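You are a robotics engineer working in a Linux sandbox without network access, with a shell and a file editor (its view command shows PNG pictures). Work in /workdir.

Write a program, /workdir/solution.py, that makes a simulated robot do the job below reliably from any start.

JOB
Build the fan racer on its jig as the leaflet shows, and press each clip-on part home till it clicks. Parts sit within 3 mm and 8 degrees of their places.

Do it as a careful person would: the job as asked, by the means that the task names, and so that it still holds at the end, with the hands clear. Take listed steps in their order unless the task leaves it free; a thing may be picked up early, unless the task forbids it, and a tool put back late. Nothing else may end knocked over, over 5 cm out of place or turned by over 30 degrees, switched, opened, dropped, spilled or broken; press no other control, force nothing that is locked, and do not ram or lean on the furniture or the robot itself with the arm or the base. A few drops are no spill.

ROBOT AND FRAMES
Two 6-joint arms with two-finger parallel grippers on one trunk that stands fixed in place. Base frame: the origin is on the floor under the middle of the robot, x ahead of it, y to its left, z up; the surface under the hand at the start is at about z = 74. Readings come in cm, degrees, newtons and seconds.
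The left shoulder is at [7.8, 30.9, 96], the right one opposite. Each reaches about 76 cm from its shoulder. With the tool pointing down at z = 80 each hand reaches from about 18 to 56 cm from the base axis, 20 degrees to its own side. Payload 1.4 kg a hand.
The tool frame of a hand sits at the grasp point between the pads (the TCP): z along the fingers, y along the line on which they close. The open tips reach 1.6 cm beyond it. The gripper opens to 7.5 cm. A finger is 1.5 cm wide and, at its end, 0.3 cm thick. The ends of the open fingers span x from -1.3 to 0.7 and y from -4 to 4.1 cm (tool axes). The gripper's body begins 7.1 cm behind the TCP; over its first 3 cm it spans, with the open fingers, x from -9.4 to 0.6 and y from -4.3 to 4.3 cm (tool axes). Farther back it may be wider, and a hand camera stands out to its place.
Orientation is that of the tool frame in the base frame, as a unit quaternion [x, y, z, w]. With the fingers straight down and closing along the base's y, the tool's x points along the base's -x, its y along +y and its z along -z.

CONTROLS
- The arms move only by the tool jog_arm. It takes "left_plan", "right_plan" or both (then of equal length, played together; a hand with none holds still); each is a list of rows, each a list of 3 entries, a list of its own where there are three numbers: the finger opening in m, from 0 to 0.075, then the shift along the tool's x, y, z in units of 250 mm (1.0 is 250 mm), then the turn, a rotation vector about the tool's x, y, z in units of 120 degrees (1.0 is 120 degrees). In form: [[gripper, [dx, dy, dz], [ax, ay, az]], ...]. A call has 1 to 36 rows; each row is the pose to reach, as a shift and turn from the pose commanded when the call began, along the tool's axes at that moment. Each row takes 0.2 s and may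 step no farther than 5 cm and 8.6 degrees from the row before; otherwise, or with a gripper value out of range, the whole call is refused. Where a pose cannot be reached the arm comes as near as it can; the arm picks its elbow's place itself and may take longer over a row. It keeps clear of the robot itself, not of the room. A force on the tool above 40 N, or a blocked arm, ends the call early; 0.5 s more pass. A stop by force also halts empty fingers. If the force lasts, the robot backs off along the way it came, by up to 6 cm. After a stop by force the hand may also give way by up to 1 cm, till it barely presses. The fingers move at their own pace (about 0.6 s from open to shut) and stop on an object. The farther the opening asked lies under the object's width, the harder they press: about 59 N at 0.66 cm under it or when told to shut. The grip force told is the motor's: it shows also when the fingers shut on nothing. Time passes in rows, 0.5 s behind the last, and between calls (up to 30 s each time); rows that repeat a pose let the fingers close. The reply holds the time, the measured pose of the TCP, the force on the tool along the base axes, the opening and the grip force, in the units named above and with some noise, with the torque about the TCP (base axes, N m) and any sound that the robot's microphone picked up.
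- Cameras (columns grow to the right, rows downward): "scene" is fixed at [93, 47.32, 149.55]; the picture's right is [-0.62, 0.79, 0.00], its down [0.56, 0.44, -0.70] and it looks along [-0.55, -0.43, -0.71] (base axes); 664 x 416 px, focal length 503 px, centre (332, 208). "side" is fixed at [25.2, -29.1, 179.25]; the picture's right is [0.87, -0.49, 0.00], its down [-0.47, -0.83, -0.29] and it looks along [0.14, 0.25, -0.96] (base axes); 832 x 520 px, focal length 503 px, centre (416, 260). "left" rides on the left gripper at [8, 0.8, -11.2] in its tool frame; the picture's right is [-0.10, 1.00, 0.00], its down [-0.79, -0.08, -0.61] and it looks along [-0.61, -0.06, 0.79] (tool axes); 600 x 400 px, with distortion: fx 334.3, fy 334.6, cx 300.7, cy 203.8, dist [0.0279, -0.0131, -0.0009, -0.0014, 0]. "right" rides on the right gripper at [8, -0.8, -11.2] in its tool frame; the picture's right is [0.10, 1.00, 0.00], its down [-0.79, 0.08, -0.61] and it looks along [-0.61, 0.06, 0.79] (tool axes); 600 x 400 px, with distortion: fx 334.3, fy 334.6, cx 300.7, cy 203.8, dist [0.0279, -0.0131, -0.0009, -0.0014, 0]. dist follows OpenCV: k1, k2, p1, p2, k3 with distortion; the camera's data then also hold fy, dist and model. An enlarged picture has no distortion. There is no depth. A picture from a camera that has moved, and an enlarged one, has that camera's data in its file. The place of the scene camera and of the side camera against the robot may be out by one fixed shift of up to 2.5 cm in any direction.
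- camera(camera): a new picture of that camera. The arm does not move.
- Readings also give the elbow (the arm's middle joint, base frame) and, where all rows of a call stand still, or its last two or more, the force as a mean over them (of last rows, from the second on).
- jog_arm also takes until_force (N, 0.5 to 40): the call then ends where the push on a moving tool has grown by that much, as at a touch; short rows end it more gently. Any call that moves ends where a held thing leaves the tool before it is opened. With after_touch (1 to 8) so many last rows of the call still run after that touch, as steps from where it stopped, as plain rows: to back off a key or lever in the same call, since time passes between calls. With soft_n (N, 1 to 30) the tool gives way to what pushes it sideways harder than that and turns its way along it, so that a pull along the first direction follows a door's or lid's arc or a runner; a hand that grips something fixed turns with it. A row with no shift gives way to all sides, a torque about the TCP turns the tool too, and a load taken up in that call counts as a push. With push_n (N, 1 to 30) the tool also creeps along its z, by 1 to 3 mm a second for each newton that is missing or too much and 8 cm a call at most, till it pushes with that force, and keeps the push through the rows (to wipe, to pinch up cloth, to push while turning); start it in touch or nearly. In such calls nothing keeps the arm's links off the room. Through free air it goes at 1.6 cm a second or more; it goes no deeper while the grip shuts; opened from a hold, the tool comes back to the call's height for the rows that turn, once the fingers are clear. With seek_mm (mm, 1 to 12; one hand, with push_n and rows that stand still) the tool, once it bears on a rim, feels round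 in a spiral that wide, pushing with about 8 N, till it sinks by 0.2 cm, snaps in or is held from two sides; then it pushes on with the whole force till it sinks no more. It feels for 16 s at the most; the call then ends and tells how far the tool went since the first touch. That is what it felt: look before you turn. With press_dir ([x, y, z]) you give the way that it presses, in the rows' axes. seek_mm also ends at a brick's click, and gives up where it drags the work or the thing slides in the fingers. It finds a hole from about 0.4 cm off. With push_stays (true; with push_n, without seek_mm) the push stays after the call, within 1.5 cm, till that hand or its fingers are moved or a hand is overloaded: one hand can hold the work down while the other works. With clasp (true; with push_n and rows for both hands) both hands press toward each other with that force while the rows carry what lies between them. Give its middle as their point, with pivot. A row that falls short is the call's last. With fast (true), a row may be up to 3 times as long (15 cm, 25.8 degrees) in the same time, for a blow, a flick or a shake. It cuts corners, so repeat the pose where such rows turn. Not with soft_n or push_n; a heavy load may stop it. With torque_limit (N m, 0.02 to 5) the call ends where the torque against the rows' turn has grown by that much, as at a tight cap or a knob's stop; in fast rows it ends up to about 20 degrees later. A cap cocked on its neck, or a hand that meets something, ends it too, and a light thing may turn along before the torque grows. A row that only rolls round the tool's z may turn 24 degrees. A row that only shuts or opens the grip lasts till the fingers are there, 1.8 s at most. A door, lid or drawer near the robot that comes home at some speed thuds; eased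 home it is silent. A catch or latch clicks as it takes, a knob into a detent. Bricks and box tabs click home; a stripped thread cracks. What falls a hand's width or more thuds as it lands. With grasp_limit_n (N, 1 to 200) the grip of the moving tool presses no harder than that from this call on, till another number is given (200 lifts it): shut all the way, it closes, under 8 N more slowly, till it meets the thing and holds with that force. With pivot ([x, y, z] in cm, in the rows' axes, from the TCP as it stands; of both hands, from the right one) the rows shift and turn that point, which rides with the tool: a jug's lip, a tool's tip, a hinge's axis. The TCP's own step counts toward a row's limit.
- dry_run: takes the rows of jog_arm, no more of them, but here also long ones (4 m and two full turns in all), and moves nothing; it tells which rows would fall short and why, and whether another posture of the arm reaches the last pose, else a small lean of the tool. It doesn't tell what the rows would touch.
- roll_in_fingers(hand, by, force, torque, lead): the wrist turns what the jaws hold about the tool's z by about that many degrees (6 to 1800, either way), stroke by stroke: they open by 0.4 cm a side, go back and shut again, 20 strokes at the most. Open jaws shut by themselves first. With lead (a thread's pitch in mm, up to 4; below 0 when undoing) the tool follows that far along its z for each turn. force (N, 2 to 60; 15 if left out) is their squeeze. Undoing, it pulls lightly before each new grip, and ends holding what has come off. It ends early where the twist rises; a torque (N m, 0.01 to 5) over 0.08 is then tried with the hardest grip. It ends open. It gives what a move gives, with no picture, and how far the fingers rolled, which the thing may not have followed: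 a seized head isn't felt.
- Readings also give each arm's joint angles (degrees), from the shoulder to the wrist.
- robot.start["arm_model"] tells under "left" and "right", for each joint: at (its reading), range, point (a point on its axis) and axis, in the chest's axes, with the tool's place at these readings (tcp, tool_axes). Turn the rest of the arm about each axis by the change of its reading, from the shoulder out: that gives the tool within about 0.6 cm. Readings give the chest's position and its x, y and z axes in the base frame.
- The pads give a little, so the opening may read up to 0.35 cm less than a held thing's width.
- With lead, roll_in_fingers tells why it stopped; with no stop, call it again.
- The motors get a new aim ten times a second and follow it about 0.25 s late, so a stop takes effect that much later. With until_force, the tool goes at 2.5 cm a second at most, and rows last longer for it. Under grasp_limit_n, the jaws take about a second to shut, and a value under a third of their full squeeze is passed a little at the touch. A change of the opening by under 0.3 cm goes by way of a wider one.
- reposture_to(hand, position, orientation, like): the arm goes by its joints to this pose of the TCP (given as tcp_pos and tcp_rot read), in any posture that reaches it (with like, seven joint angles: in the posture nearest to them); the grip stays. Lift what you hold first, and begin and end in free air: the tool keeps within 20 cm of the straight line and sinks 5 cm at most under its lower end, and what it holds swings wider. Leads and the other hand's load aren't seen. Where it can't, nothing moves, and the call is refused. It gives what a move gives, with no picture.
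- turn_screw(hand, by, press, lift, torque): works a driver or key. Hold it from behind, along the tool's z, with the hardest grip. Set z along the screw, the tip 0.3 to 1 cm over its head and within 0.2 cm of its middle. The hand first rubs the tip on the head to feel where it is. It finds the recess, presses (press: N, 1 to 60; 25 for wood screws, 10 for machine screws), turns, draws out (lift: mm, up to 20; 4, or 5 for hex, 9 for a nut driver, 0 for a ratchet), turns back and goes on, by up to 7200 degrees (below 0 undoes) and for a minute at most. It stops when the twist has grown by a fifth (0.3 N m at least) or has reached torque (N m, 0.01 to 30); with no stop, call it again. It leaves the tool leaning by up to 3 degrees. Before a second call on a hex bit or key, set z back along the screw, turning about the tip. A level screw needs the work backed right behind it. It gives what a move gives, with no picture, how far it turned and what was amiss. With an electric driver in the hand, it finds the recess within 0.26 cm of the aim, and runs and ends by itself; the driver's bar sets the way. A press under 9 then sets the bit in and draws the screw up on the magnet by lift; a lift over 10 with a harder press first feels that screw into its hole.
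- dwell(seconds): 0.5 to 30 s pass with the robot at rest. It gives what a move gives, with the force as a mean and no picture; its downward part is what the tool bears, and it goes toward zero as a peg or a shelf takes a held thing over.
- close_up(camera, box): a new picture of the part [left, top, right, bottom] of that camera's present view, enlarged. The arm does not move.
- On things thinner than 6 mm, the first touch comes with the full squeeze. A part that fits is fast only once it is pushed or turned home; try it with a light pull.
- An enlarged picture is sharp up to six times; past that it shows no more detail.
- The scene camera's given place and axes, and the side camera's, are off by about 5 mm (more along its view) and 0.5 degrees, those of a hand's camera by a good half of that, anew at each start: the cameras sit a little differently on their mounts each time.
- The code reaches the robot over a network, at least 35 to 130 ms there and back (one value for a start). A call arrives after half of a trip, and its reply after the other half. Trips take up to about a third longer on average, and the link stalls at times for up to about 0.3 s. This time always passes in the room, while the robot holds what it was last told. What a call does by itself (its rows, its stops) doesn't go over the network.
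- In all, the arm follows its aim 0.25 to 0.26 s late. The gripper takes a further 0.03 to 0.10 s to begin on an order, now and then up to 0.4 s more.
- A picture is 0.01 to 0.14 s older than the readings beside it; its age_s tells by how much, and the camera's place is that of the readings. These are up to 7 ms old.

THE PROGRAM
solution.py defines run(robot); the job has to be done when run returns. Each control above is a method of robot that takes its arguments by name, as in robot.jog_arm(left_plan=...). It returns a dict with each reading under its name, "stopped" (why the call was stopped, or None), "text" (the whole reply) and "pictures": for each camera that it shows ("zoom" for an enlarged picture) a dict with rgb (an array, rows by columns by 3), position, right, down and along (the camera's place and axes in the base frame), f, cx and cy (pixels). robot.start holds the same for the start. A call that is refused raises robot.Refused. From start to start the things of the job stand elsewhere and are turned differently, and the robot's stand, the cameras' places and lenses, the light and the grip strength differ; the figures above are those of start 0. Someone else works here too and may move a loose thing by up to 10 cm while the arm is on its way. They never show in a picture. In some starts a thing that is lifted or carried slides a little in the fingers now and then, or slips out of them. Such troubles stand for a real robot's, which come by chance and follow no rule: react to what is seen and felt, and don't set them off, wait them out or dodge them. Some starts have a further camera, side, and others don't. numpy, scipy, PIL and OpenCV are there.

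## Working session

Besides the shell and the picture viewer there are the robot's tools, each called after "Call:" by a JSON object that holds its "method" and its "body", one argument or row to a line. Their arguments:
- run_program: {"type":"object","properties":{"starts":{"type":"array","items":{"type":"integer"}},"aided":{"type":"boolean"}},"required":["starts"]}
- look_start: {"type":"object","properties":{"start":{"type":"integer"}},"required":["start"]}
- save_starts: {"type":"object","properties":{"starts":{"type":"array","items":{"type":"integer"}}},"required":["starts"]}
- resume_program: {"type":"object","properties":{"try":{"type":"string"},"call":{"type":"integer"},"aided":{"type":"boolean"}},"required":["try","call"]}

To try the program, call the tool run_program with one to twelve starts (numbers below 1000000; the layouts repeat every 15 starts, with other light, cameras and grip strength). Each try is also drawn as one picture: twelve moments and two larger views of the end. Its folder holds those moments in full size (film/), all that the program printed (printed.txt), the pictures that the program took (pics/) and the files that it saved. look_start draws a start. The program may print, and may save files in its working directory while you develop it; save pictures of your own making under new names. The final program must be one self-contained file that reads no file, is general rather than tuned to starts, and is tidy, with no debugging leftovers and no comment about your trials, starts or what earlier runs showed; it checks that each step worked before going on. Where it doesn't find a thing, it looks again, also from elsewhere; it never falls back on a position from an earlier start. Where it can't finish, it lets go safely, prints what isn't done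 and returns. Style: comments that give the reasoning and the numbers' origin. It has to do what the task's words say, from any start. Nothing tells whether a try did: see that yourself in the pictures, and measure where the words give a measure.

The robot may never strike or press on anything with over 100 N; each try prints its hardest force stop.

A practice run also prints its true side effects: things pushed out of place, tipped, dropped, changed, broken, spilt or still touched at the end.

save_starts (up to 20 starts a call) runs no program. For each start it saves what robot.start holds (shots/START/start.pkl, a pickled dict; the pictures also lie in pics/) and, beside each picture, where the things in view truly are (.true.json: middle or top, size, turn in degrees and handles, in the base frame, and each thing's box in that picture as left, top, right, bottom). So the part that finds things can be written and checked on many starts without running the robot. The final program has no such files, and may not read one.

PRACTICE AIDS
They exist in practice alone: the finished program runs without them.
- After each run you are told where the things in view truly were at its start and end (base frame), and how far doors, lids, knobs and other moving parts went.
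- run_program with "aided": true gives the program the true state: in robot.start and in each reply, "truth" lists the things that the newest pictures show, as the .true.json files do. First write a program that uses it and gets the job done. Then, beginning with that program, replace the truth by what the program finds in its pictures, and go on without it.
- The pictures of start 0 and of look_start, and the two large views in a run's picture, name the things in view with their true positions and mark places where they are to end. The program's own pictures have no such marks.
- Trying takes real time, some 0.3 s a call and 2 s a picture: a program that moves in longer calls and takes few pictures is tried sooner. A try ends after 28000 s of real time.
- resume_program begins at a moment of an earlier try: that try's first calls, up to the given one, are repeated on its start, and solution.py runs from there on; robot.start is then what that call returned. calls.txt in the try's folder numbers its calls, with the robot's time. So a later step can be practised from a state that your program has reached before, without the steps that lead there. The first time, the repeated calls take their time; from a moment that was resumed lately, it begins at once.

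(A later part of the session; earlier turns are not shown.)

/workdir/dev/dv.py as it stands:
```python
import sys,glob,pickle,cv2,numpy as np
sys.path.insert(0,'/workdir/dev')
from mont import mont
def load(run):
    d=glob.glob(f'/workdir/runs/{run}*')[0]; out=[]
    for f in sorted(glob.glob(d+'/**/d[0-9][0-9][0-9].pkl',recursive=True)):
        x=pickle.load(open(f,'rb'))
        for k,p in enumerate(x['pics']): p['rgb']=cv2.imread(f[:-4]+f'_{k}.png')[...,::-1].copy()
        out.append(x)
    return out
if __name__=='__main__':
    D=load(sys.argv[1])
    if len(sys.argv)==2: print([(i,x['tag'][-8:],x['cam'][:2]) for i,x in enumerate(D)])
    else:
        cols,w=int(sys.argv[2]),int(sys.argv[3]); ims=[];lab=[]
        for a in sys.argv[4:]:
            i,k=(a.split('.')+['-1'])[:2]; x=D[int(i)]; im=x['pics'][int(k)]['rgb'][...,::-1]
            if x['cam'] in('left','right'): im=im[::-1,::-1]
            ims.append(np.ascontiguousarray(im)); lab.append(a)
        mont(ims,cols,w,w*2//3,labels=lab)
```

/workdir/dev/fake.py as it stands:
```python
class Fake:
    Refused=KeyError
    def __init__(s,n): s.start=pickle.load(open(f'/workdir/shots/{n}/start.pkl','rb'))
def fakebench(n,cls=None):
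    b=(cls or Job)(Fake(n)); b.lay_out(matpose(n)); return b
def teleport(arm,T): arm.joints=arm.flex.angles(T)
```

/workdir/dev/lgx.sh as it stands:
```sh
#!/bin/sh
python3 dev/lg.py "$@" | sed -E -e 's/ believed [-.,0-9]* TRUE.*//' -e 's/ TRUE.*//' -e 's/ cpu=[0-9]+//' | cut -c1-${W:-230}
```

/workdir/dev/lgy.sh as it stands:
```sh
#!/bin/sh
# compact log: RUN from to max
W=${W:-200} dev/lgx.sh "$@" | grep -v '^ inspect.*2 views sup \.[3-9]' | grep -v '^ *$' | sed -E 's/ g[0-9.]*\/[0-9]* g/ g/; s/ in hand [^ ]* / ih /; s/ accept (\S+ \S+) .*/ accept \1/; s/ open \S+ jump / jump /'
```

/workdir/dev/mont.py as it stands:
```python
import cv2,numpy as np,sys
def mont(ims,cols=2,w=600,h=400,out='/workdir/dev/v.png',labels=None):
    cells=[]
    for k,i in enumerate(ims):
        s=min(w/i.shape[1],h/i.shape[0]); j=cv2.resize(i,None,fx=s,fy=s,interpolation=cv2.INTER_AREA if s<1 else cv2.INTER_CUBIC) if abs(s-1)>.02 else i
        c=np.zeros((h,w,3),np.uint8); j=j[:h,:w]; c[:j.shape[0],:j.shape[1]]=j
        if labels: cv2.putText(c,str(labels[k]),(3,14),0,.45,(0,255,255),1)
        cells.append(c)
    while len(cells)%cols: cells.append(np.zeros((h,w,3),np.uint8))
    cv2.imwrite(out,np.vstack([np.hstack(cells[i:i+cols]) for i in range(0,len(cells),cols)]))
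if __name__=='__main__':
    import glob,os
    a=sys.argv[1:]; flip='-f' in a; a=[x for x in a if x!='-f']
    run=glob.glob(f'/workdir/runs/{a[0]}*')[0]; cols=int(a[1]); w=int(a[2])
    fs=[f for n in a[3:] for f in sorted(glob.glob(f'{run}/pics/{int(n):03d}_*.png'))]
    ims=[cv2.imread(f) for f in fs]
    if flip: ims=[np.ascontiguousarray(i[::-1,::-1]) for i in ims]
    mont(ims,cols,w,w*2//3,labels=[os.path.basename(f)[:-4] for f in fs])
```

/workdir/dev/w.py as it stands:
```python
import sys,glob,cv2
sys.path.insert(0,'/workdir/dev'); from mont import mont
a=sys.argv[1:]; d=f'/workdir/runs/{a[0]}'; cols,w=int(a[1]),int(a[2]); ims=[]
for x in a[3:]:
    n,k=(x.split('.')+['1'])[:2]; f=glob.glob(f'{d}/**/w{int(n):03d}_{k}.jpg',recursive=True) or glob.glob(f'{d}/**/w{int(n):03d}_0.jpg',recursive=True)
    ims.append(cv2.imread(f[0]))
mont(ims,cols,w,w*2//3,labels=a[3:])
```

```bash
cd /workdir && sed -n 4,19p runs/029_start39/log.txt | cut -c1-520; python3 dev/w.py 029_start39 3 500 38.1 41.1 45.1 49.1 51.1 52.1 53.0 54.0 55.0
```

```text
STEP 0 wheels t=106 cpu=11
 inspect wheels 2 views sup 0.40 margin 1.00 at [ 1.8 39.3  1.4] tilt 10 24
 take left cost 6.5 w 3.72/6.0 weak 2.4 tilt 20 [0.53 0.49 1] [0.50 0.42 1] g3.72/12 g3.67/56 off 0.11 sup 0.50 in hand -0.3,0.2,-0.1° 0.04,-0.09,0.22 27
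 h0.49  in [0. 0.] h0.44 h0.44 (-0.13,0.07) h0.43 (0.07,0.04) F0:-0.04,-0.07,0.00 HOME 31
 open +1.21 jump -0.02,0.04,0.01 end 0.49 accept 0.35 1.4 1.3,-0.2,-0.5° 0.06,0.22,-0.26 32
 TRUE | set -10.38,-0.12,0.60 t9 y90.0
STEP 1 wheels t=159 cpu=16
 inspect wheels 2 views sup 0.36 margin 1.00 at [12.8 13.2  1.9] tilt 1 34
 take left cost 8.0 w 3.72/5.4 weak 2.9 tilt 31 [0.38 0.14 1] [0.39 0.22 1] g3.72/9 g3.65/58 off 0.09 sup 0.41 in hand -0.1,-0.0,-0.7° -0.01,0.25,0.08 37
 h0.44  in [0. 0.] h0.48 h0.49 (-0.10,0.01) h0.50 (-0.13,0.06) (noslid 0.47>0.48 0.16 3) h0.47 (-0.06,0.01) F0:0.11,0.02,1.10 F3:0.06,-0.05,1.08 F6:0.08,-0.17,0.81 miss 42
  in [-0.1  0. ] (noslid 0.50>0.50 0.33 6) h0.50 (noslid 0.48>0.48 0.38 8) h0.48 (-0.05,0.09) (noslid 0.44>0.46 0.45 9) h0.44 (-0.09,0.06) h0.48 SLID 0.44 -10.1,-0.0,-0.0° -0.02,0.19,0.15 46
 (-0.06,-0.05) F0:-0.11,0.03,0.87 F3:-0.15,-0.05,0.85 F6:-0.13,-0.08,0.82 miss 46
  in [ 0.05 -0.15] h0.51 (noslid 0.46>0.48 0.32 5) h0.46 (-0.01,-0.11) h0.51 SLID 0.48 -5.9,-0.0,-0.1° 0.01,0.22,-0.02 49
 (-0.04,-0.24) h0.50 (-0.05,-0.29) h0.50 SLID 0.45 -5.6,-0.0,0.0° 0.00,0.15,0.00 51
 (-0.07,-0.37) F0:0.09,-0.02,0.31 F3:0.13,-0.05,0.28 F6:0.15,-0.12,0.28 miss 51
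  in [0.05 0.2 ] h0.47 h0.55 SLID 0.46 -5.4,-0.0,0.1° 0.01,0.19,-0.08 53
```

View /workdir/dev/v.png

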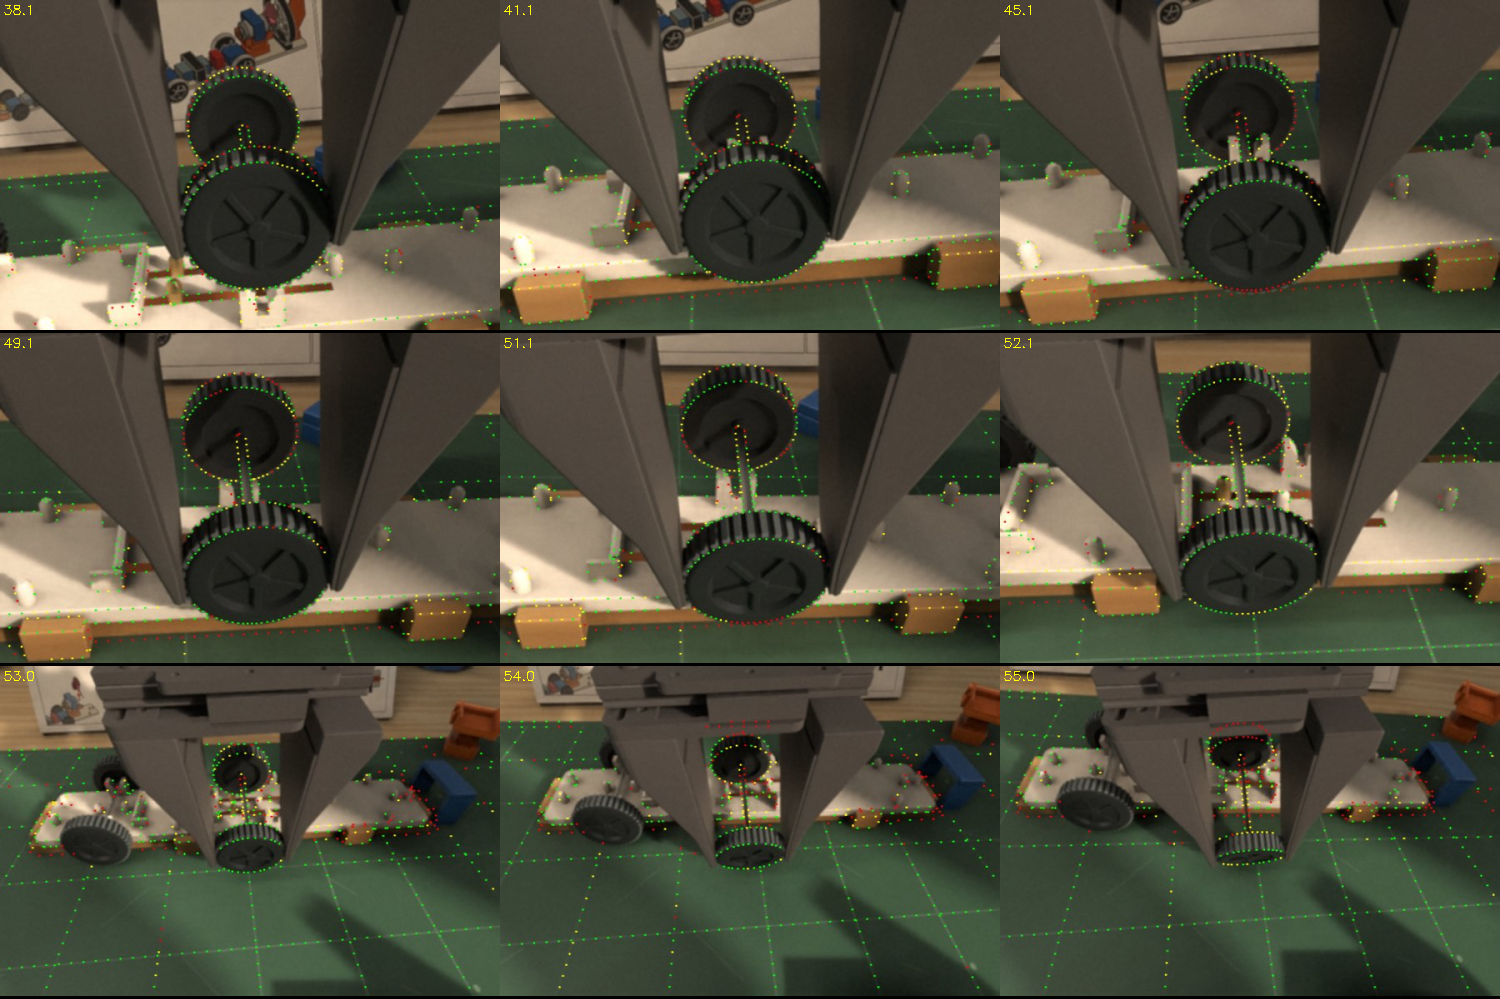

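```bash
cd /workdir && W=420 dev/lgy.sh 029_start38 12 16 70; echo ======; W=420 dev/lgy.sh 029_start43 13 16 40
```

```text
STEP 12 clamp t=1391
 take right cost 3.6 w 4.20/6.5 weak 1.1 tilt 18 [.71 .08 0] [.62 .08 1] g4.1/53 off .17 sup .65 ih -.11,-.29,-.23 218
 in (-.07,.06) (.01,.10) (-.01,.01) F0:.04,-.06,.57 F3:.10,-.11,.52 HOME 223
 jump -.08,-.12,-.04 end .63 accept .16 1.0
 touch clamp right .3 at [0.  .1 3. ] z [-.1  .2 -1. ] <snap> <pop> -.23,.33,.89 226
 touch pylon right 7.3 at [1.3 1.7 4. ] z [-.2  .1 -1. ] .03,-.11,-.32 <snap> F3:.18,-.30,-.98 228
STEP 13 propeller t=1493
 gauge .40 .3,.4,-.1° -.04,.17,.02 232
 aside guard
 take right cost 11.2 w 1.18/3.5 weak 1.3 tilt 6 [.71 .04 0] [.67 .04 0] g1.11/53 off .10 sup .62 ih -.27,-.15,.07 239
 jump .02,-.02,-.04 set down at [ -6. -15.   0.] tilt 0 sup .66 -.0,-.0,-.4° -.11,.10,-.01 241
 take right cost 7.0 w 5.50/7.5 weak 2.0 tilt 40 [.61 .04 1] [.53 .04 1] TR fingers don't get to the propeller 243
 take right cost 8.9 w 5.50/7.5 weak 2.0 tilt 36 <SHORT row 12 (row 12: joint 4 at its end (1 is at the shoulder [ 16.  70.  46.  88. -24. -39.] >   (astray) [ 16.5   69.58  45.59  87.8  -23.65 -39.45] True
 <SHORT row 3 (row 3: joint 4 at its end (1 is at the shoulder [ 17.  70.  45.  88. -24. -40.] >   (astray) [ 16.55  70.43  45.25  87.95 -24.06 -39.56] True
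 TR right arm doesn't get where it is sent 245
 <SHORT row 3 (row 3: joint 4 at its end (1 is at the shoulder [ 17.  70.  45.  88. -24. -39.] > take right cost 11.8 w 5.50/7.5 weak 4.0 tilt 44 [.62 .06 0] [.54 .06 0] TR fingers don't get to the propeller 247
 take right cost 15.8 w 5.50/7.5 weak 6.0 tilt 44 [.61 .06 0] [.54 .05 0] TR fingers don't get to the propeller 251
 take right cost 19.8 w 5.50/7.5 weak 8.0 tilt 44 [.61 .06 0] [.53 .06 0] TR fingers don't get to the propeller 255
 take right cost 23.8 w 5.50/7.5 weak 10.0 tilt 44 [.62 .06 0] [.53 .06 0] TR fingers don't get to the propeller 259
 take right cost 27.8 w 5.50/7.5 weak 12.0 tilt 44 [.62 .06 0] [.54 .06 0] TR fingers don't get to the propeller 263
 take right cost 31.8 w 5.50/7.5 weak 14.0 tilt 44 [.61 .06 0] [.54 .06 0] TR fingers don't get to the propeller 267
 take right cost 35.8 w 5.50/7.5 weak 16.0 tilt 44 [.62 .07 0] [.53 .05 0] TR fingers don't get to the propeller 271
 askew [28, 47, 51, 99, 17, 16, 15, 22, 99, 99, 99, 22, 54]
 take right cost 7.7 w 5.50/7.5 weak 2.0 tilt 40 [.59 .07 1] [.58 .04 1] g5.78/53 off .41 sup .42 ih .29,.44,-.34 277
 h.28 SLID .25 -1.4,.7,-.2° 0,.03,.21 278
 h.29 touch clamp left 2.0 at [.1 0.  3. ] z [ .6  .2 -.8] -.03,-.01,.05 -.12,-.03,-.06 <pop> -.25,-.26,-.36 holds [ .5 -1.  12.5] 281
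 in h.29 (0,.06) F0:-.26,.14,.70 F3:-.27,.07,.73 F6:-.18,.01,.65 F10:-.19,-.11,.48 HOME 283
 jump .01,0,-.04 helper -.33,-.23,-.37 [ 0.  -.4 12.9] end .02 touch pylon right 7.5 at [-1.8 -1.6  4. ] z [ 0.  0. -1.] .10,-.14,-.19 F3:.65,-.46,-1.26 286
 touch clamp right .3 at [0.  .1 3. ] z [-.1  .2 -1. ] -.02,0,.70 F3:.05,-.12,.70 288
 touch keeper right .6 at [.1 .1 1.5] z [ 0.   .5 -.9] .13,-.02,.62 F3:.16,-.10,.52 F6:.16,-.14,.45 290
 touch pylon right 10.7 at [-1.2 -1.9  4. ] z [ 0.  0. -1.] .02,-.14,-.21 F4:.57,-.59,-1.56 292
 touch clamp right .3 at [0.  .1 3. ] z [-.1  .2 -1. ] -.02,-.02,.72 294
 touch keeper right .6 at [.1 .1 1.5] z [ 0.   .5 -.9] -.03,-.06,.60 F4:-.06,-.14,.54 F8:-.03,-.18,.40 F12:.04,-.24,.28 296
 touch jumper right .3 at [-0.  -.1  2. ] z [-.1  .2 -1. ] -.01,0,.81 298
 touch strap right .5 at [ .1 -.1  2.2] z [-.2  .4 -.9] -.18,.17,.84 300
 touch keeper right .6 at [-.1  0.   1.5] z [-.4  .2 -.9] -.12,.03,.70 302
 touch lamp right 1.0 at [-.1  .1  1.8] z [-.5  .5 -.8] -.18,.16,.43 F3:-.14,.10,.23 <pop> F6:-.16,.03,.12 304
 touch lamp right .7 at [.1 0.  1.8] z [-.4  .2 -.9] -.16,-.07,.29 <snap> F3:.55,-.83,-1.03 306
 touch bumper left 1.4 at [-.2 -.1  1.3] z [ .2  .1 -1. ] -.04,.08,.10 F4:-.09,0,-.01 F8:-.16,-.02,-.08 F12:-.15,-.12,-.18 308
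   LOST propeller [ 5.02 -8.32  5.36]
 inspect pylon 4 views sup .03 margin .01 at [ 4.6 -1.3  5.2] tilt 91 312
   LOST pylon [ 4.52 -5.58  3.4 ]
 TR pylon isn't where it was thought to be 312
END cpu 213.431310429
======
STEP 13 propeller t=1163
 gauge .41 -.3,.2,-.4° .03,.06,.02 209
 aside guard
 take right cost 11.1 w 1.18/3.5 weak 1.3 tilt 6 [.76 .01 0] [.69 .01 0] g1.12/58 off .10 sup .76 ih 0,.11,-.26 216
 jump .19,-.08,.38 set down at [-10. -10.   0.] tilt 0 sup .68 -.2,.1,-.0° -.01,-.23,-.01 218
 take right cost 7.0 w 5.50/7.5 weak 2.0 tilt 40 [.68 .03 0] [.64 .02 0] g5.4/56 off .11 sup .54 ih 0,.08,.12 221
 touch clamp left 2.1 at [.1 0.  3. ] z [ .6  .2 -.8] -.03,-.05,-.13 <pop> -.11,-.07,-.39 .29,.35,.09 holds [-.3  .5 -.6] 224
 in (.26,.09) (.28,.08) (.27,.03) (.34,-.15) F0:.11,-.10,.54 F3:.13,-.19,.56 <pop> F6:.16,-.31,.39 F10:.23,-.72,-.16 miss 229
  in [-.05  .05] (.08,.36) (.28,.13) (.20,-.16) (.24,-.33) F0:.10,-.24,.25 F3:.16,-.16,.25 F6:.19,-.28,-.02 F10:.13,-.68,-.47 miss 234
  in [.05 .1 ] (.05,.05) F0:.36,-.13,.41 F3:.39,-.17,.38 F6:.35,-.35,.19 F10:.37,-.68,-.31 miss 236
  in [-.15 -.1 ] (.11,-.17) (.15,-.10) (.24,-.09) (.08,-.19) <snap> F0:.02,.19,.54 HOME 241
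 jump -.33,.26,.59 helper -.10,.27,-.01 [ 1.1 -.2  .1] end .04 touch pylon left 9.5 at [-2.  -1.6  4. ] z [ .5  .8 -.4] .03,.03,-.20 F3:.07,-.04,-.32 F6:.15,-.12,-.39 244
 touch clamp left .7 at [-.1  0.   3. ] z [ .3  .3 -.9] .06,.02,.04 <snap, pop> F3:-.09,-.10,-.21 F6:-.13,-.17,-.36 246
 touch keeper left .7 at [-.1  0.   1.5] z [ .2  .4 -.9] -.06,-.09,-.08 F3:-.08,-.10,-.16 F6:-.18,-.15,-.28 248
 touch pylon left 8.5 at [-2.  -1.6  4. ] z [ .5  .8 -.4] -.03,.02,-.12 <snap> F4:-.05,-.07,-.36 250
 inspect propeller 3 views sup .58 margin .10 at [  5.6 -11.    2. ] tilt 4 253
 askew [99, 99, 99, 99, 99, 99, 99, 99, 99, 99, 99, 99, 99]
 TR propeller can't be gripped where it lies 253
 askew [99, 99, 99, 99, 99, 99, 99, 99, 99, 99, 99, 99, 99]
 TR propeller can't be gripped where it lies 253
 askew [99, 99, 99, 99, 99, 99, 99, 99, 99, 99, 99, 99, 99]
 TR propeller can't be gripped where it lies 253
 askew [99, 99, 99, 99, 99, 99, 99, 99, 99, 99, 99, 99, 99]
 TR propeller can't be gripped where it lies 253
 askew [99, 99, 99, 99, 99, 99, 99, 99, 99, 99, 99, 99, 99]
 TR propeller can't be gripped where it lies 253
 askew [99, 99, 99, 99, 99, 99, 99, 99, 99, 99, 99, 99, 99]
 TR propeller can't be gripped where it lies 253
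 askew [99, 99, 99, 99, 99, 99, 99, 99, 99, 99, 99, 99, 99]
 TR propeller can't be gripped where it lies 253
 askew [99, 99, 99, 99, 99, 99, 99, 99, 99, 99, 99, 99, 99]
 TR propeller can't be gripped where it lies 253
 askew [99, 99, 99, 99, 99, 99, 99, 99, 99, 99, 99, 99, 99]
 TR propeller can't be gripped where it lies 253
 askew [99, 99, 99, 99, 99, 99, 99, 99, 99, 99, 99, 99, 99]
 TR propeller can't be gripped where it lies 253
END cpu 190.153057432
```

```bash
cd /workdir && grep -H "^cal" runs/029_start*/log.txt | cut -c10-; cat src/c_fit.py | sed -n '/^class Node/,$p' | head -330
```

```text
start30/log.txt:cal right 0.56 [0.48 0.19 0.09] [-0.75  0.21  0.57  4.05 -1.04 -1.1 ]
start30/log.txt:cal left 0.6 [-0.32 -0.47 -0.09] [-1.03 -0.24  0.58  1.77  2.36  1.01]
start33/log.txt:cal right 0.59 [0.   0.23 0.1 ] [ 0.46  0.08 -0.47  0.37 -0.02 -1.67]
start33/log.txt:cal left 0.49 [ 0.14  1.52 -0.08] [ 0.15  0.14 -0.33 -0.41 -1.75  2.52]
start34/log.txt:cal right 0.64 [ 2.35  0.72 -0.21] [-0.46  0.45 -0.44  0.32  1.27  0.78]
start34/log.txt:cal left 0.56 [ 1.28  0.65 -0.05] [ 0.28 -0.67  0.4  -1.47  1.16  0.2 ]
start35/log.txt:cal right 0.6 [ 0.17  1.19 -0.  ] [ 0.08  0.87 -0.55  1.86 -1.14 -1.47]
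start35/log.txt:cal left 0.57 [-0.74  0.9  -0.09] [ 0.8  -0.25 -0.08 -0.77 -1.02 -0.8 ]
start36/log.txt:cal right 0.62 [-0.87 -1.21 -0.23] [-0.41 -0.16  0.07 -1.03  0.65 -0.67]
start36/log.txt:cal left 0.59 [-0.66 -1.35 -0.15] [-0.21  0.51 -0.6  -0.45  0.39 -0.17]
start38/log.txt:cal right 0.33 [ 0.06 -0.14  0.18] [ 0.3  -0.27 -0.07  1.25 -1.17 -2.37]
start38/log.txt:cal left 0.52 [-0.03  0.41 -0.1 ] [ 0.05 -1.13  1.1  -0.73 -1.85 -3.46]
start39/log.txt:cal right 0.44 [ 0.29 -1.16  0.01] [ 0.22 -0.11  0.25  0.55 -0.41 -4.72]
start39/log.txt:cal left 0.52 [ 0.68 -1.13  0.28] [ 0.1  -0.66  1.56  0.18  0.43 -6.74]
start40/log.txt:cal right 0.61 [ 0.69 -1.13 -0.16] [ 0.09 -0.27  0.07 -1.34 -2.15 -1.58]
start40/log.txt:cal left 0.59 [ 1.09 -1.43 -0.21] [-0.06  1.04 -1.21 -0.23  0.21 -0.65]
start41/log.txt:cal right 0.6 [-1.05  0.1   0.01] [ 0.68 -0.57  0.36 -0.63 -2.11  1.14]
start41/log.txt:cal left 0.53 [-0.09  0.2  -0.09] [ 0.28 -0.52  0.95 -0.08 -0.99 -2.01]
start42/log.txt:cal right 0.58 [-2.47 -0.06 -0.41] [ 0.57  0.33 -1.01 -0.84 -0.66 -3.27]
start42/log.txt:cal left 0.51 [-0.22 -0.23 -0.05] [-0.17 -0.3   1.35  2.54 -0.42  1.33]
start43/log.txt:cal right 0.57 [ 3.64  1.   -0.03] [-0.43 -1.39  2.44  6.57  1.83 -4.91]
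start43/log.txt:cal left 0.56 [-0.23  0.26 -0.27] [-0.05 -0.15  0.2  -0.37  2.34  0.24]
start44/log.txt:cal right 0.53 [ 1.75 -0.5   0.32] [-0.78 -0.47  0.98  1.99  0.87  0.78]
start44/log.txt:cal left 0.56 [ 1.77 -0.53  0.19] [ 0.35  0.41 -0.11  3.45  1.33 -2.4 ]
class Node:
    """An unknown pose, with what is believed about it before any picture is looked at."""

    def __init__(self, T, cm=None, degrees=None, spread=None):
        self.T, self.prior = T.copy(), T.copy()
        self.free = cm is not None or spread is not None
        if cm is not None:
            spread = np.diag(np.r_[rad(np.ones(3) * degrees), np.ones(3) * cm] ** 2)
        self.spread = spread if self.free else np.zeros((6, 6))
        self.firmness = np.linalg.inv(spread) if self.free else None


class Thing:
    """A model at a pose. Only things with a weight have their edges measured; all of them hide others."""

    def __init__(self, shape, node, weight=1.0, lines=None):
        self.shape, self.weight, self.lines = shape, weight, lines
        self.node = node if isinstance(node, Node) else Node(node)


def camera_pose(picture):
    u, _, v = np.linalg.svd(np.array([picture["right"], picture["down"], picture["along"]], float).T)
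    return pose(u @ v, picture["position"])


def tones(rgb):
    """Two hues and the brightness as logarithms, so that light and colour cast only add to them."""
    r, g, b = np.moveaxis(np.log(np.asarray(rgb, np.float32) + 8), -1, 0)
    return np.stack([r - g, b - g, (r + g + b) / 3], -1)


class View:
    """A picture without distortion, the node of its camera, and the fingers that stand in its way."""

    def __init__(self, picture, eye, tint=(0, 0, 0), hand=None):
        rgb = np.ascontiguousarray(picture["rgb"][..., :3])
        self.f, self.centre = float(picture["f"]), np.array([picture["cx"], picture["cy"]], float)
        if picture.get("dist") is not None:
            K = np.array([[self.f, 0, self.centre[0] - 0.5], [0, self.f, self.centre[1] - 0.5], [0, 0, 1]])
            raw = K.copy()
            raw[1, 1] = picture.get("fy", self.f)
            rgb = cv2.undistort(rgb, raw, np.array(picture["dist"], float), None, K)
        self.rgb = cv2.GaussianBlur(rgb.astype(np.float32), (0, 0), 0.7)
        self.size = np.array(rgb.shape[1::-1])
        self.eye, self.tint, self.hand = eye, np.array(tint, float), hand

    def pixels(self, points):
        inside = apply(inv(self.eye.T), points)
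        return inside[..., :2] / np.maximum(inside[..., 2:], 1e-3) * self.f + self.centre

    def rays(self, pixels):
        flat = (np.asarray(pixels, float) - self.centre) / self.f
        return unit(np.concatenate([flat, np.ones(flat.shape[:-1] + (1,))], -1)) @ self.eye.T[:3, :3].T

    def grid(self, cell):
        return np.stack(np.meshgrid(*((np.arange(n // cell) + 0.5) * cell for n in self.size)), -1)

    def holds(self, pixels, margin=0):
        return ((pixels > margin) & (pixels < self.size - margin)).all(-1)

    def colours(self, pixels):
        where = np.asarray(pixels - 0.5, np.float32).reshape(len(pixels), -1, 2)
        found = cv2.remap(self.rgb, where, None, cv2.INTER_LINEAR, borderMode=cv2.BORDER_REPLICATE)
        return found.reshape(pixels.shape[:-1] + (3,))

    def solids(self, things):
        found = [(t.shape, t.node.T) for t in things]
        return found + [(self.hand[0], self.eye.T @ self.hand[1])] if self.hand else found


def model_edges(thing, origin):
    """The outlines and creases of a thing as seen from origin: their ends, the way out of the
    solid, whether each is an outline, whether it is smooth, its rounding and how far it is trusted."""
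    T, found = thing.node.T, []
    o = (origin - T[:3, 3]) @ T[:3, :3]
    for piece in thing.shape:
        if not piece.trust:
            continue
        a, b = piece.normals[piece.sides[:, 0]], piece.normals[piece.sides[:, 1]]
        to = o - piece.ends[:, 0]
        front_a, front_b = (a * to).sum(1) > 0, (b * to).sum(1) > 0
        outline = front_a != front_b
        crease = front_a & front_b & ((a * b).sum(1) < 0.8) & (not piece.smooth)     # it bends by over 37 degrees
        keep = outline | crease
        ends, outline, mean = piece.ends[keep], outline[keep], unit(a + b)[keep]
        across = unit(np.cross(ends[:, 1] - ends[:, 0], to[keep]))
        across *= np.where((across * mean).sum(1) < 0, -1, 1)[:, None]
        ends = ends + piece.rounding * np.where(outline[:, None], across, mean)[:, None]
        found.append(np.c_[ends.reshape(-1, 6), across, outline,
                           np.full((len(ends), 3), (piece.smooth, piece.rounding, piece.trust))])
    found = np.vstack(found) if found else np.zeros((0, 13))
    ends, out = apply(T, found[:, :6].reshape(-1, 2, 3)), found[:, 6:9] @ T[:3, :3].T
    return ends, out, *(found[:, 9:11].T > 0), *found[:, 11:].T


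def spaced(view, ends, spacing):
    """Points about spacing pixels apart on those parts of some segments that lie in the view, and
    the segment of each."""
    inside = apply(inv(view.eye.T), ends)
    low, high = np.zeros(len(ends)), np.ones(len(ends))
    (left, top), (right, bottom) = (4 - view.centre) / view.f, (view.size - 4 - view.centre) / view.f
    for wall in ((1, 0, -left), (-1, 0, right), (0, 1, -top), (0, -1, bottom)):
        a, b = (inside @ wall).T
        cut = a / np.where(np.abs(a - b) < 1e-9, 1e-9, a - b)
        low, high = np.where(a < 0, np.maximum(low, cut), low), np.where(b < 0, np.minimum(high, cut), high)
        high[(a < 0) & (b < 0)] = -1
    cuts = np.c_[low, np.maximum(low, high)]
    tips = inside[:, :1] + cuts[..., None] * (inside[:, 1:] - inside[:, :1])
    depth = np.maximum(tips[..., 2], 1e-3)
    length = norm(np.diff(tips[..., :2] / depth[..., None], axis=1)[:, 0], axis=1) * view.f
    golden = np.arange(len(ends)) * 0.618 % 1      # short segments take turns at getting a point
    counts = np.where(high > low, np.minimum(length / spacing + golden, 40), 0).astype(int)
    which = np.repeat(np.arange(len(ends)), counts)
    s = (np.arange(len(which)) - np.repeat(np.cumsum(counts) - counts, counts) + 0.5) / counts[which]
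    s = s * depth[which, 0] / (s * depth[which, 0] + (1 - s) * depth[which, 1])     # evenly in the picture
    s = cuts[which, 0] + s * (cuts[which, 1] - cuts[which, 0])
    return ends[which, 0] + s[:, None] * (ends[which, 1] - ends[which, 0]), which


class Marks:
    """Points on the visible edges (or printed lines) of one thing in one view, and where they are found."""

    def __init__(self, view, things, thing, spacing, printed=False):
        self.view, self.thing, self.printed = view, thing, printed
        origin, T = view.eye.T[:3, 3], thing.node.T
        if printed:
            ends = apply(T, thing.lines)
            out, outline = np.cross(ends[:, 1] - ends[:, 0], EZ), np.zeros(len(ends), bool)
            smooth, rounding, trust = outline, np.zeros(len(ends)), np.ones(len(ends))
        else:
            ends, out, outline, smooth, rounding, trust = model_edges(thing, origin)
        points, which = spaced(view, ends, spacing)
        self.count = len(points)
        if not self.count:
            return
        far = norm(points - origin, axis=1)
        pixels = view.pixels(points)
        along = unit(view.pixels(points + 0.01 * unit(ends[which, 1] - ends[which, 0])) - pixels)
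        across = along[:, ::-1] * (1, -1)
        across *= np.where(((view.pixels(points + 0.01 * unit(out[which])) - pixels) * across).sum(1) < 0, -1, 1)[:, None]
        # A ray to each side tells whether the edge is in sight and which colours meet there.
        side = (1.5 + 0.5 * rounding[which] * view.f / far)[:, None] * across
        side = side * 4 if printed else side
        solids, me = view.solids(things), things.index(thing)
        hits = cast(origin, view.rays(np.vstack([pixels - side, pixels + side])), solids)
        reach, who, paint, normal = (h.reshape(2, self.count, *h.shape[1:]) for h in hits)
        slack = 0.25 + 8 * norm(side, axis=1) * far / view.f
        keep = (who[0] == me) & (np.abs(reach[0] - far) < slack) & (reach[1] > far - slack)
        keep &= (who[1] == me) | (outline[which] & (reach[1] > far - 0.3))
        keep &= (paint[1] != HIDDEN) & (paint[0] != HIDDEN)
        if printed:
            keep &= (paint == MAT).all(0)
        else:
            keep &= (paint[0] != paint[1]) | (((normal[0] * normal[1]).sum(1) < 0.85) & ~smooth[which])
        self.count = int(keep.sum())
        self.points, self.across = apply(inv(T), points[keep]), across[keep]
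        self.paint, self.lit = paint[:, keep], normal[:, keep, 2]
        self.scale = view.f / far[keep]
        # The points of one edge err together, so a long edge counts for less than their number.
        crowd = np.bincount(which[keep], minlength=1)[which[keep]] * spacing / self.scale
        self.trust = trust[which[keep]] * thing.weight * spacing / self.scale / np.sqrt(0.3 * np.maximum(crowd, 0.3))
        self.trust = np.minimum(self.trust, thing.weight) * np.where(self.paint[0] == self.paint[1], 0.4, 1)

    def search(self, reach):
        """Finds the likeliest edge within reach pixels across each point."""
        view = self.view
        self.pixels = view.pixels(apply(self.thing.node.T, self.points))
        steps = np.arange(-reach - 4, reach + 5)
        grid = self.pixels[:, None] + steps[:, None] * self.across[:, None]
        along = (self.across[:, ::-1] * (1, -1))[:, None]
        rgb = sum(view.colours(grid + k * along) for k in (-2, 0, 2)) / 3
        tone = tones(rgb) - view.tint
        at = lambda a, k: a[:, 3 + k:len(steps) - 3 + k]
        if self.printed:
            light = tone[..., 2]
            strength = at(light, 0) - (at(light, -3) + at(light, 3)) / 2
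            ridge = at(light, 0) - np.maximum(at(light, -3), at(light, 3))
            hue = ((at(tone, 3) + at(tone, -3))[..., :2] / 2 - TONES[MAT, :2]) / 0.2
            score = np.clip(ridge / 0.06, 0, 1) * np.exp(-0.5 * (hue ** 2).sum(-1))
        else:
            inner, outer = (at(tone, -2) + at(tone, -3)) / 2, (at(tone, 2) + at(tone, 3)) / 2
            strength = norm(at(rgb, 1) - at(rgb, -1), axis=-1) / (at(rgb, 0).mean(-1) + 25) ** 0.5
            want, play = TONES[self.paint][:, :, None], PLAY[self.paint][:, :, None]
            same = (self.paint[0] == self.paint[1])[:, None, None]
            step = want[0] - want[1] + 0.4 * (self.lit[0] - self.lit[1])[:, None, None] * EZ
            bleed = 0.2 * norm(step[..., :2], axis=-1, keepdims=True)     # a bright paint tints its neighbour
            miss = ((inner - outer - step) / (np.hypot(*play) * np.where(same, (1, 1, 0.7), 1) + bleed)) ** 2
            for seen, k in ((inner, 0), (outer, 1)):
                miss[..., :2] += 0.5 * ((seen - want[k])[..., :2] / (np.hypot(play[k][..., :2], 0.06) + bleed)) ** 2
            score = strength ** 2 / (strength ** 2 + 0.6) / (1 + miss.sum(-1) / 6) ** 3
        before, here, after = strength[:, :-2], strength[:, 1:-1], strength[:, 2:]
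        score = score[:, 1:-1] * ((here >= before) & (here > after)) * view.holds(grid[:, 4:-4], 3)
        best = (score / (1 + (steps[4:-4] / reach) ** 2)).argmax(1)
        before, here, after, self.score = (a[np.arange(self.count), best] for a in (before, here, after, score))
        self.offset = steps[4:-4][best] + 0.5 * (after - before) / np.maximum(2 * here - before - after, 1e-6)
        self.score = np.minimum(self.score / 0.5, 1)

    def errors(self):
        """How far the found edges lie from the model's (pixels), and how that changes as a point moves."""
        view, points = self.view, apply(self.thing.node.T, self.points)
        inside = apply(inv(view.eye.T), points)
        error = self.offset - ((view.pixels(points) - self.pixels) * self.across).sum(1)
        slope = np.c_[self.across, -(self.across * inside[:, :2]).sum(1) / inside[:, 2]] * view.f / inside[:, 2:]
        return error, slope @ view.eye.T[:3, :3].T, points

    def noise(self):
        """An edge is found to about half a pixel, and the models are right to about 0.15 mm."""
        return np.hypot(0.45, 0.015 * self.scale)


class Tie:
    """The belief that one node (a held part) keeps the pose relative in the frame of another (a camera)."""

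    def __init__(self, carrier, rider, relative, spread):
        self.carrier, self.rider, self.relative, self.firmness = carrier, rider, relative, np.linalg.inv(spread)

    def terms(self):
        R, arm = self.carrier.T[:3, :3], self.rider.T[:3, 3] - self.carrier.T[:3, 3]
        by_rider = np.kron(np.eye(2), R.T)
        by_carrier = -by_rider @ np.block([[np.eye(3), np.zeros((3, 3))], [-skew(arm), np.eye(3)]])
        return gap(inv(self.carrier.T) @ self.rider.T, self.relative), by_carrier, by_rider


class Fit:
    """Fits all free nodes of some views and things at once, searching ever closer (reaches, in cm at
    the thing) to where the last round left the edges."""

    def __init__(self, views, things, reaches=(0.5, 0.25, 0.12, 0.06), tie=None, spacing=7):
        nodes = [v.eye for v in views] + [t.node for t in things] + ([tie.carrier, tie.rider] if tie else [])
        self.nodes = [n for n in dict.fromkeys(nodes) if n.free]
        self.tie = tie
        for reach in reaches:
            self.marks = []
            for view, thing in product(views, things):
                if thing.weight and (view.eye.free or thing.node.free or not self.nodes):
                    sparse = spacing if thing.node.free else 2 * spacing
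                    self.marks.append(Marks(view, things, thing, sparse))
                    if thing.lines is not None and reach < 1.6:     # farther off, one line passes for the next
                        self.marks.append(Marks(view, things, thing, sparse, printed=True))
            self.marks = [m for m in self.marks if m.count]
            for m in self.marks:
                m.reach = int(np.clip(reach * np.median(m.scale), 3, 60))
                m.search(m.reach)
            for narrowing in (1, 0.5, 0.25, 0.15):
                self.improve(narrowing)

    def span(self, node):
        k = 6 * self.nodes.index(node)
        return slice(k, k + 6)

    def improve(self, narrowing):
        """One Gauss-Newton step, in which edges that are far off count for little."""
        n = 6 * len(self.nodes)
        H, g = np.zeros((n, n)), np.zeros(n)
        for node in self.nodes:
            H[self.span(node), self.span(node)] += node.firmness
            g[self.span(node)] += node.firmness @ gap(node.prior, node.T)
        for m in self.marks:
            error, slope, points = m.errors()
            noise = m.noise()
            m.agreed = m.score / (1 + (error / np.maximum(2.5 * noise, narrowing * m.reach)) ** 2) ** 2
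            J = np.zeros((m.count, n))
            for node, sign in ((m.thing.node, 1), (m.view.eye, -1)):
                if node.free:
                    J[:, self.span(node)] += sign * np.c_[np.cross(points - node.T[:3, 3], slope), slope]
            weighted = J.T * (m.agreed * m.trust / noise ** 2)
            H, g = H + weighted @ J, g + weighted @ error
        if self.tie:
            error, J = self.tie_terms()
            H, g = H + J.T @ self.tie.firmness @ J, g - J.T @ self.tie.firmness @ error
        self.spread = np.linalg.inv(H)
        step = self.spread @ g
        for node in self.nodes:
            node.T = nudged(node.T, step[self.span(node)])
            node.spread = self.spread[self.span(node), self.span(node)]

    def tie_terms(self):
        error, by_carrier, by_rider = self.tie.terms()
        J = np.zeros((6, 6 * len(self.nodes)))
        for node, by in ((self.tie.carrier, by_carrier), (self.tie.rider, by_rider)):
            if node.free:
                J[:, self.span(node)] = by
        return error, J

    def support(self, thing=None, view=None, printed=False):
        """The share of the expected edges that was found in its place, how many were expected, and their weight."""
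        chosen = [m for m in self.marks
                  if thing in (None, m.thing) and view in (None, m.view) and m.printed == printed]
        total = sum(m.trust.sum() for m in chosen)
        return sum((m.agreed * m.trust).sum() for m in chosen) / max(total, 1e-6), sum(m.count for m in chosen), total


def mat_tint(view, things):
    """The colour cast and exposure of a view: how far the mat in it lies from its usual tone."""
    grid = view.grid(20).reshape(-1, 2)
    on_mat = cast(view.eye.T[:3, 3], view.rays(grid), view.solids(things))[2] == MAT
    found = tones(view.colours(grid[on_mat])) - TONES[MAT] if on_mat.sum() > 25 else view.tint[None]
    green = found[:, 0] < np.percentile(found[:, 0], 15) + 0.12     # whatever else may be there is redder
    return np.median(found[green], 0)


def paint_likes(rgb, tint):
    """For each pixel, how like each paint it is. The tails are heavy because of sheen and reflections.
    Where only the red is overexposed, it may truly be up to a half stronger."""
    def likes(colours):
        tone, weights = (tones(colours) - tint).astype(np.float32), PLAY ** -2
        terms = np.concatenate([tone ** 2, tone, np.ones_like(tone[..., :1])], -1)
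        miss = terms @ np.c_[weights, -2 * weights * TONES, (weights * TONES ** 2).sum(1)].T.astype(np.float32)
        return (1 + miss / 8) ** -5.5 / PLAY.prod(1).astype(np.float32)

    like, clipped = likes(rgb), (rgb[..., 0] > 245) & (rgb[..., 1] < 205)
    like[clipped] = np.max([likes(rgb[clipped] * (more, 1, 1)) for more in (1, 1.15, 1.3, 1.5)], 0)
    return like


def paint_odds(rgb, tint):
    """For each pixel, how likely each of the plain paints is."""
    like = paint_likes(rgb, tint)
    like[..., [HIDDEN, CHROME, PRINT, HOLE]] = 0
    return like / like.sum(-1, keepdims=True)


def align_roughly(view, things, rng):
    """Moves a camera, within what is believed of it, to where the colours of its picture agree best with
    the things. The edge fit takes over from there."""
    eye, cell = view.eye, view.size[0] / 100
    columns, rows = np.meshgrid(*(np.arange(cell / 2, n, cell) for n in view.size))
    rays = view.rays(np.c_[columns.ravel(), rows.ravel()])
    reach, who, paint, _ = cast(eye.T[:3, 3], rays, view.solids(things))
    painted = paint.reshape(rows.shape).astype(np.float32)
```

```bash
cd /workdir && cat dev/lib.py; cat dev/setup.py | head -60; ls runs/029_start38/pics | head -12; cat runs/029_start38/pics/$(ls runs/029_start38/pics | grep json | sed -n 6p)
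```

```text
import os
os.environ['OMP_NUM_THREADS']=os.environ['OPENBLAS_NUM_THREADS']='1'
import sys,pickle,json,glob
sys.path.insert(0,'/workdir/dev')
for f in sorted(glob.glob('/workdir/src/*.py')): exec(compile(open(f).read(),f,'exec'))
from dv import load
from mont import mont
np.set_printoptions(suppress=True,precision=3,linewidth=170)
def meas(r,side): return pose(Rotation.from_quat(r[side+'_tcp_rot']).as_matrix(),r[side+'_tcp_pos'])
def draw(view,fit,scale=1,flip=None,crop=None):
    im=np.clip(view.rgb[...,::-1],0,255).astype(np.uint8)
    if scale!=1: im=cv2.resize(im,None,fx=scale,fy=scale,interpolation=cv2.INTER_CUBIC)
    im=np.ascontiguousarray(im)
    for m in (fit.marks if fit else []):
        if m.view is view:
            px=view.pixels(apply(m.thing.node.T,m.points))*scale
            for p,a in zip(px,m.agreed):
                c=(0,255,0) if a>.4 else (0,255,255) if a>.1 else (0,0,255)
                cv2.circle(im,tuple(np.round((p-.5)*8).astype(int)),5 if scale<1.5 else 8,c,-1,cv2.LINE_AA,3)
    if crop is not None:
        c=(np.array(crop)*scale).astype(int); im=im[max(0,c[1]):c[3],max(0,c[0]):c[2]]
    if (view.hand is not None) if flip is None else flip: im=np.ascontiguousarray(im[::-1,::-1])
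    return im
def truths(s):
    seen={}
    for f in glob.glob(f'/workdir/shots/{s%15}/pics/*.true.json'):
        for t in json.load(open(f))['things']: seen[(t['name'],tuple(t['centre']))]=t
    return [t for k,t in sorted(seen.items())]
def matpose(s):
    g=[t for t in truths(s) if t['name']=='fan guard'][0]['centre']; return shift(g[0]+.48,g[1]+21.98,75.2)
def kindof(name): return 'wheels' if 'wheel' in name else name.split()[-1]
def tpose(t,M=None):
    k=kindof(t['name'])
    if k=='motor': return M@shift(10.0,-30.37,1.38)@turn(EZ,-90)
    if k=='propeller': return M@shift(.5,-30.47,1.0)@turn(EZ,-90)
    mid=SHAPES[k].middle
    T=shift(*t['centre'])@turn(EZ,t['yaw'])@shift(*-mid)
    if k!='wheels' and t['tilt']==0: T[2,3]=t['foot_top_z'][0]
    return T
def oldfingers(w):
    L=[]
    for s in(-1,1):
        for prof in ([(1.6,-.6,.3),(-1.1,-3.4,.75)],[(-1.1,-3.4,.75),(-6.,-8.5,2.9),(-7.5,-9.4,2.9)]):
            L.append(Piece([(x,s*(w/2+y),z) for z,xb,t in prof for x in(xb,.65) for y in(0,t)],HIDDEN,.12,0))
    return L+[box((-9.4,.7),(-4.8,4.8),(-11,-6.9),HIDDEN,trust=0)]
def mkviews(x,cm=1.,degrees=4):
    cam=x['cam']; T=camera_pose(x['pics'][0]); eye=Node(T,cm,degrees); hand=None
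    if cam in('left','right'): hand=(oldfingers(x['r'][cam+'_width']),inv(T)@meas(x['r'],cam))
    return [View(p,eye,hand=hand) for p in x['pics']]
def trueworld(s):
    M=matpose(s); th=[Thing(MAT_SHAPE,M,lines=MAT_LINES),Thing(CHASSIS_SHAPE,M@CHASSIS_ON_MAT)]
    for t in truths(s):
        k=kindof(t['name'])
        if t['tilt']==0 or k=='motor': th.append(Thing(SHAPES[k],tpose(t,M),.7))
    return th
rng=np.random.default_rng(0)
def locate(V,th,fine=True):
    t=mat_tint(V[0].rgb)
    for v in V: v.tint=np.r_[t,0]
    align_roughly(V[0],th,rng); f=Fit(V[:1],th,(1.2,.7,.4,.25))
    if fine: f=Fit(V,th,(.25,.12,.08))
    return f
exec(open('dev/lib.py').read()); exec(open('dev/fake.py').read())
W={**pickle.load(open('dev/founda.pkl','rb')),**pickle.load(open('dev/foundb.pkl','rb'))}
Bench.log=staticmethod(lambda *a,**k:None)
import os
def G(kind,_c={}):
    f=f'/tmp/grasps_{kind}.pkl'
    if kind not in _c:
        if not os.path.exists(f): pickle.dump(Grasps(kind).__dict__,open(f,'wb'))
        g=Grasps.__new__(Grasps); g.__dict__=pickle.load(open(f,'rb')); _c[kind]=g
    return _c[kind]
def scene(s,upto=0,dx=0,dy=0):
    b=fakebench(s); b.grasps_of=G; M0=b.mat; D=shift(dx,dy,0); b.lay_out(D@M0); M=b.mat
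    b.leaflet=M@W[s][0] if s in W else M@shift(21,0,-1.2); g=b.ground()
    for t in truths(s):
        k=kindof(t['name']); T=D@tpose(t,M0)
        if t['tilt'] and k not in('motor','propeller'): T=moved(T,-g.clearance(apply(T,SHAPES[k].hull),0)*EZ)
        b.parts.append(Part(k,KINDS[k].righted(T))); b.parts[-1].sure=True
    for step in range(upto):
        p=next(p for p in b.parts if p.kind==STEPS[step][0] and p.step is None); p.node,p.step=Node(b.seat(step)),step
    return b
000_left.json
000_left.png
000_right.json
000_right.png
000_scene.json
000_scene.png
000_side.json
000_side.png
006_zoom.json
006_zoom.png
008_zoom.json
008_zoom.png
{"position": [29.49, -13.08, 95.78], "right": [-0.5644, 0.7996, -0.2055], "down": [0.2567, 0.4066, 0.8768], "along": [0.7846, 0.4421, -0.4348], "f": 333.8, "cx": 299.4, "cy": 201.2, "age_s": 0.024}
```

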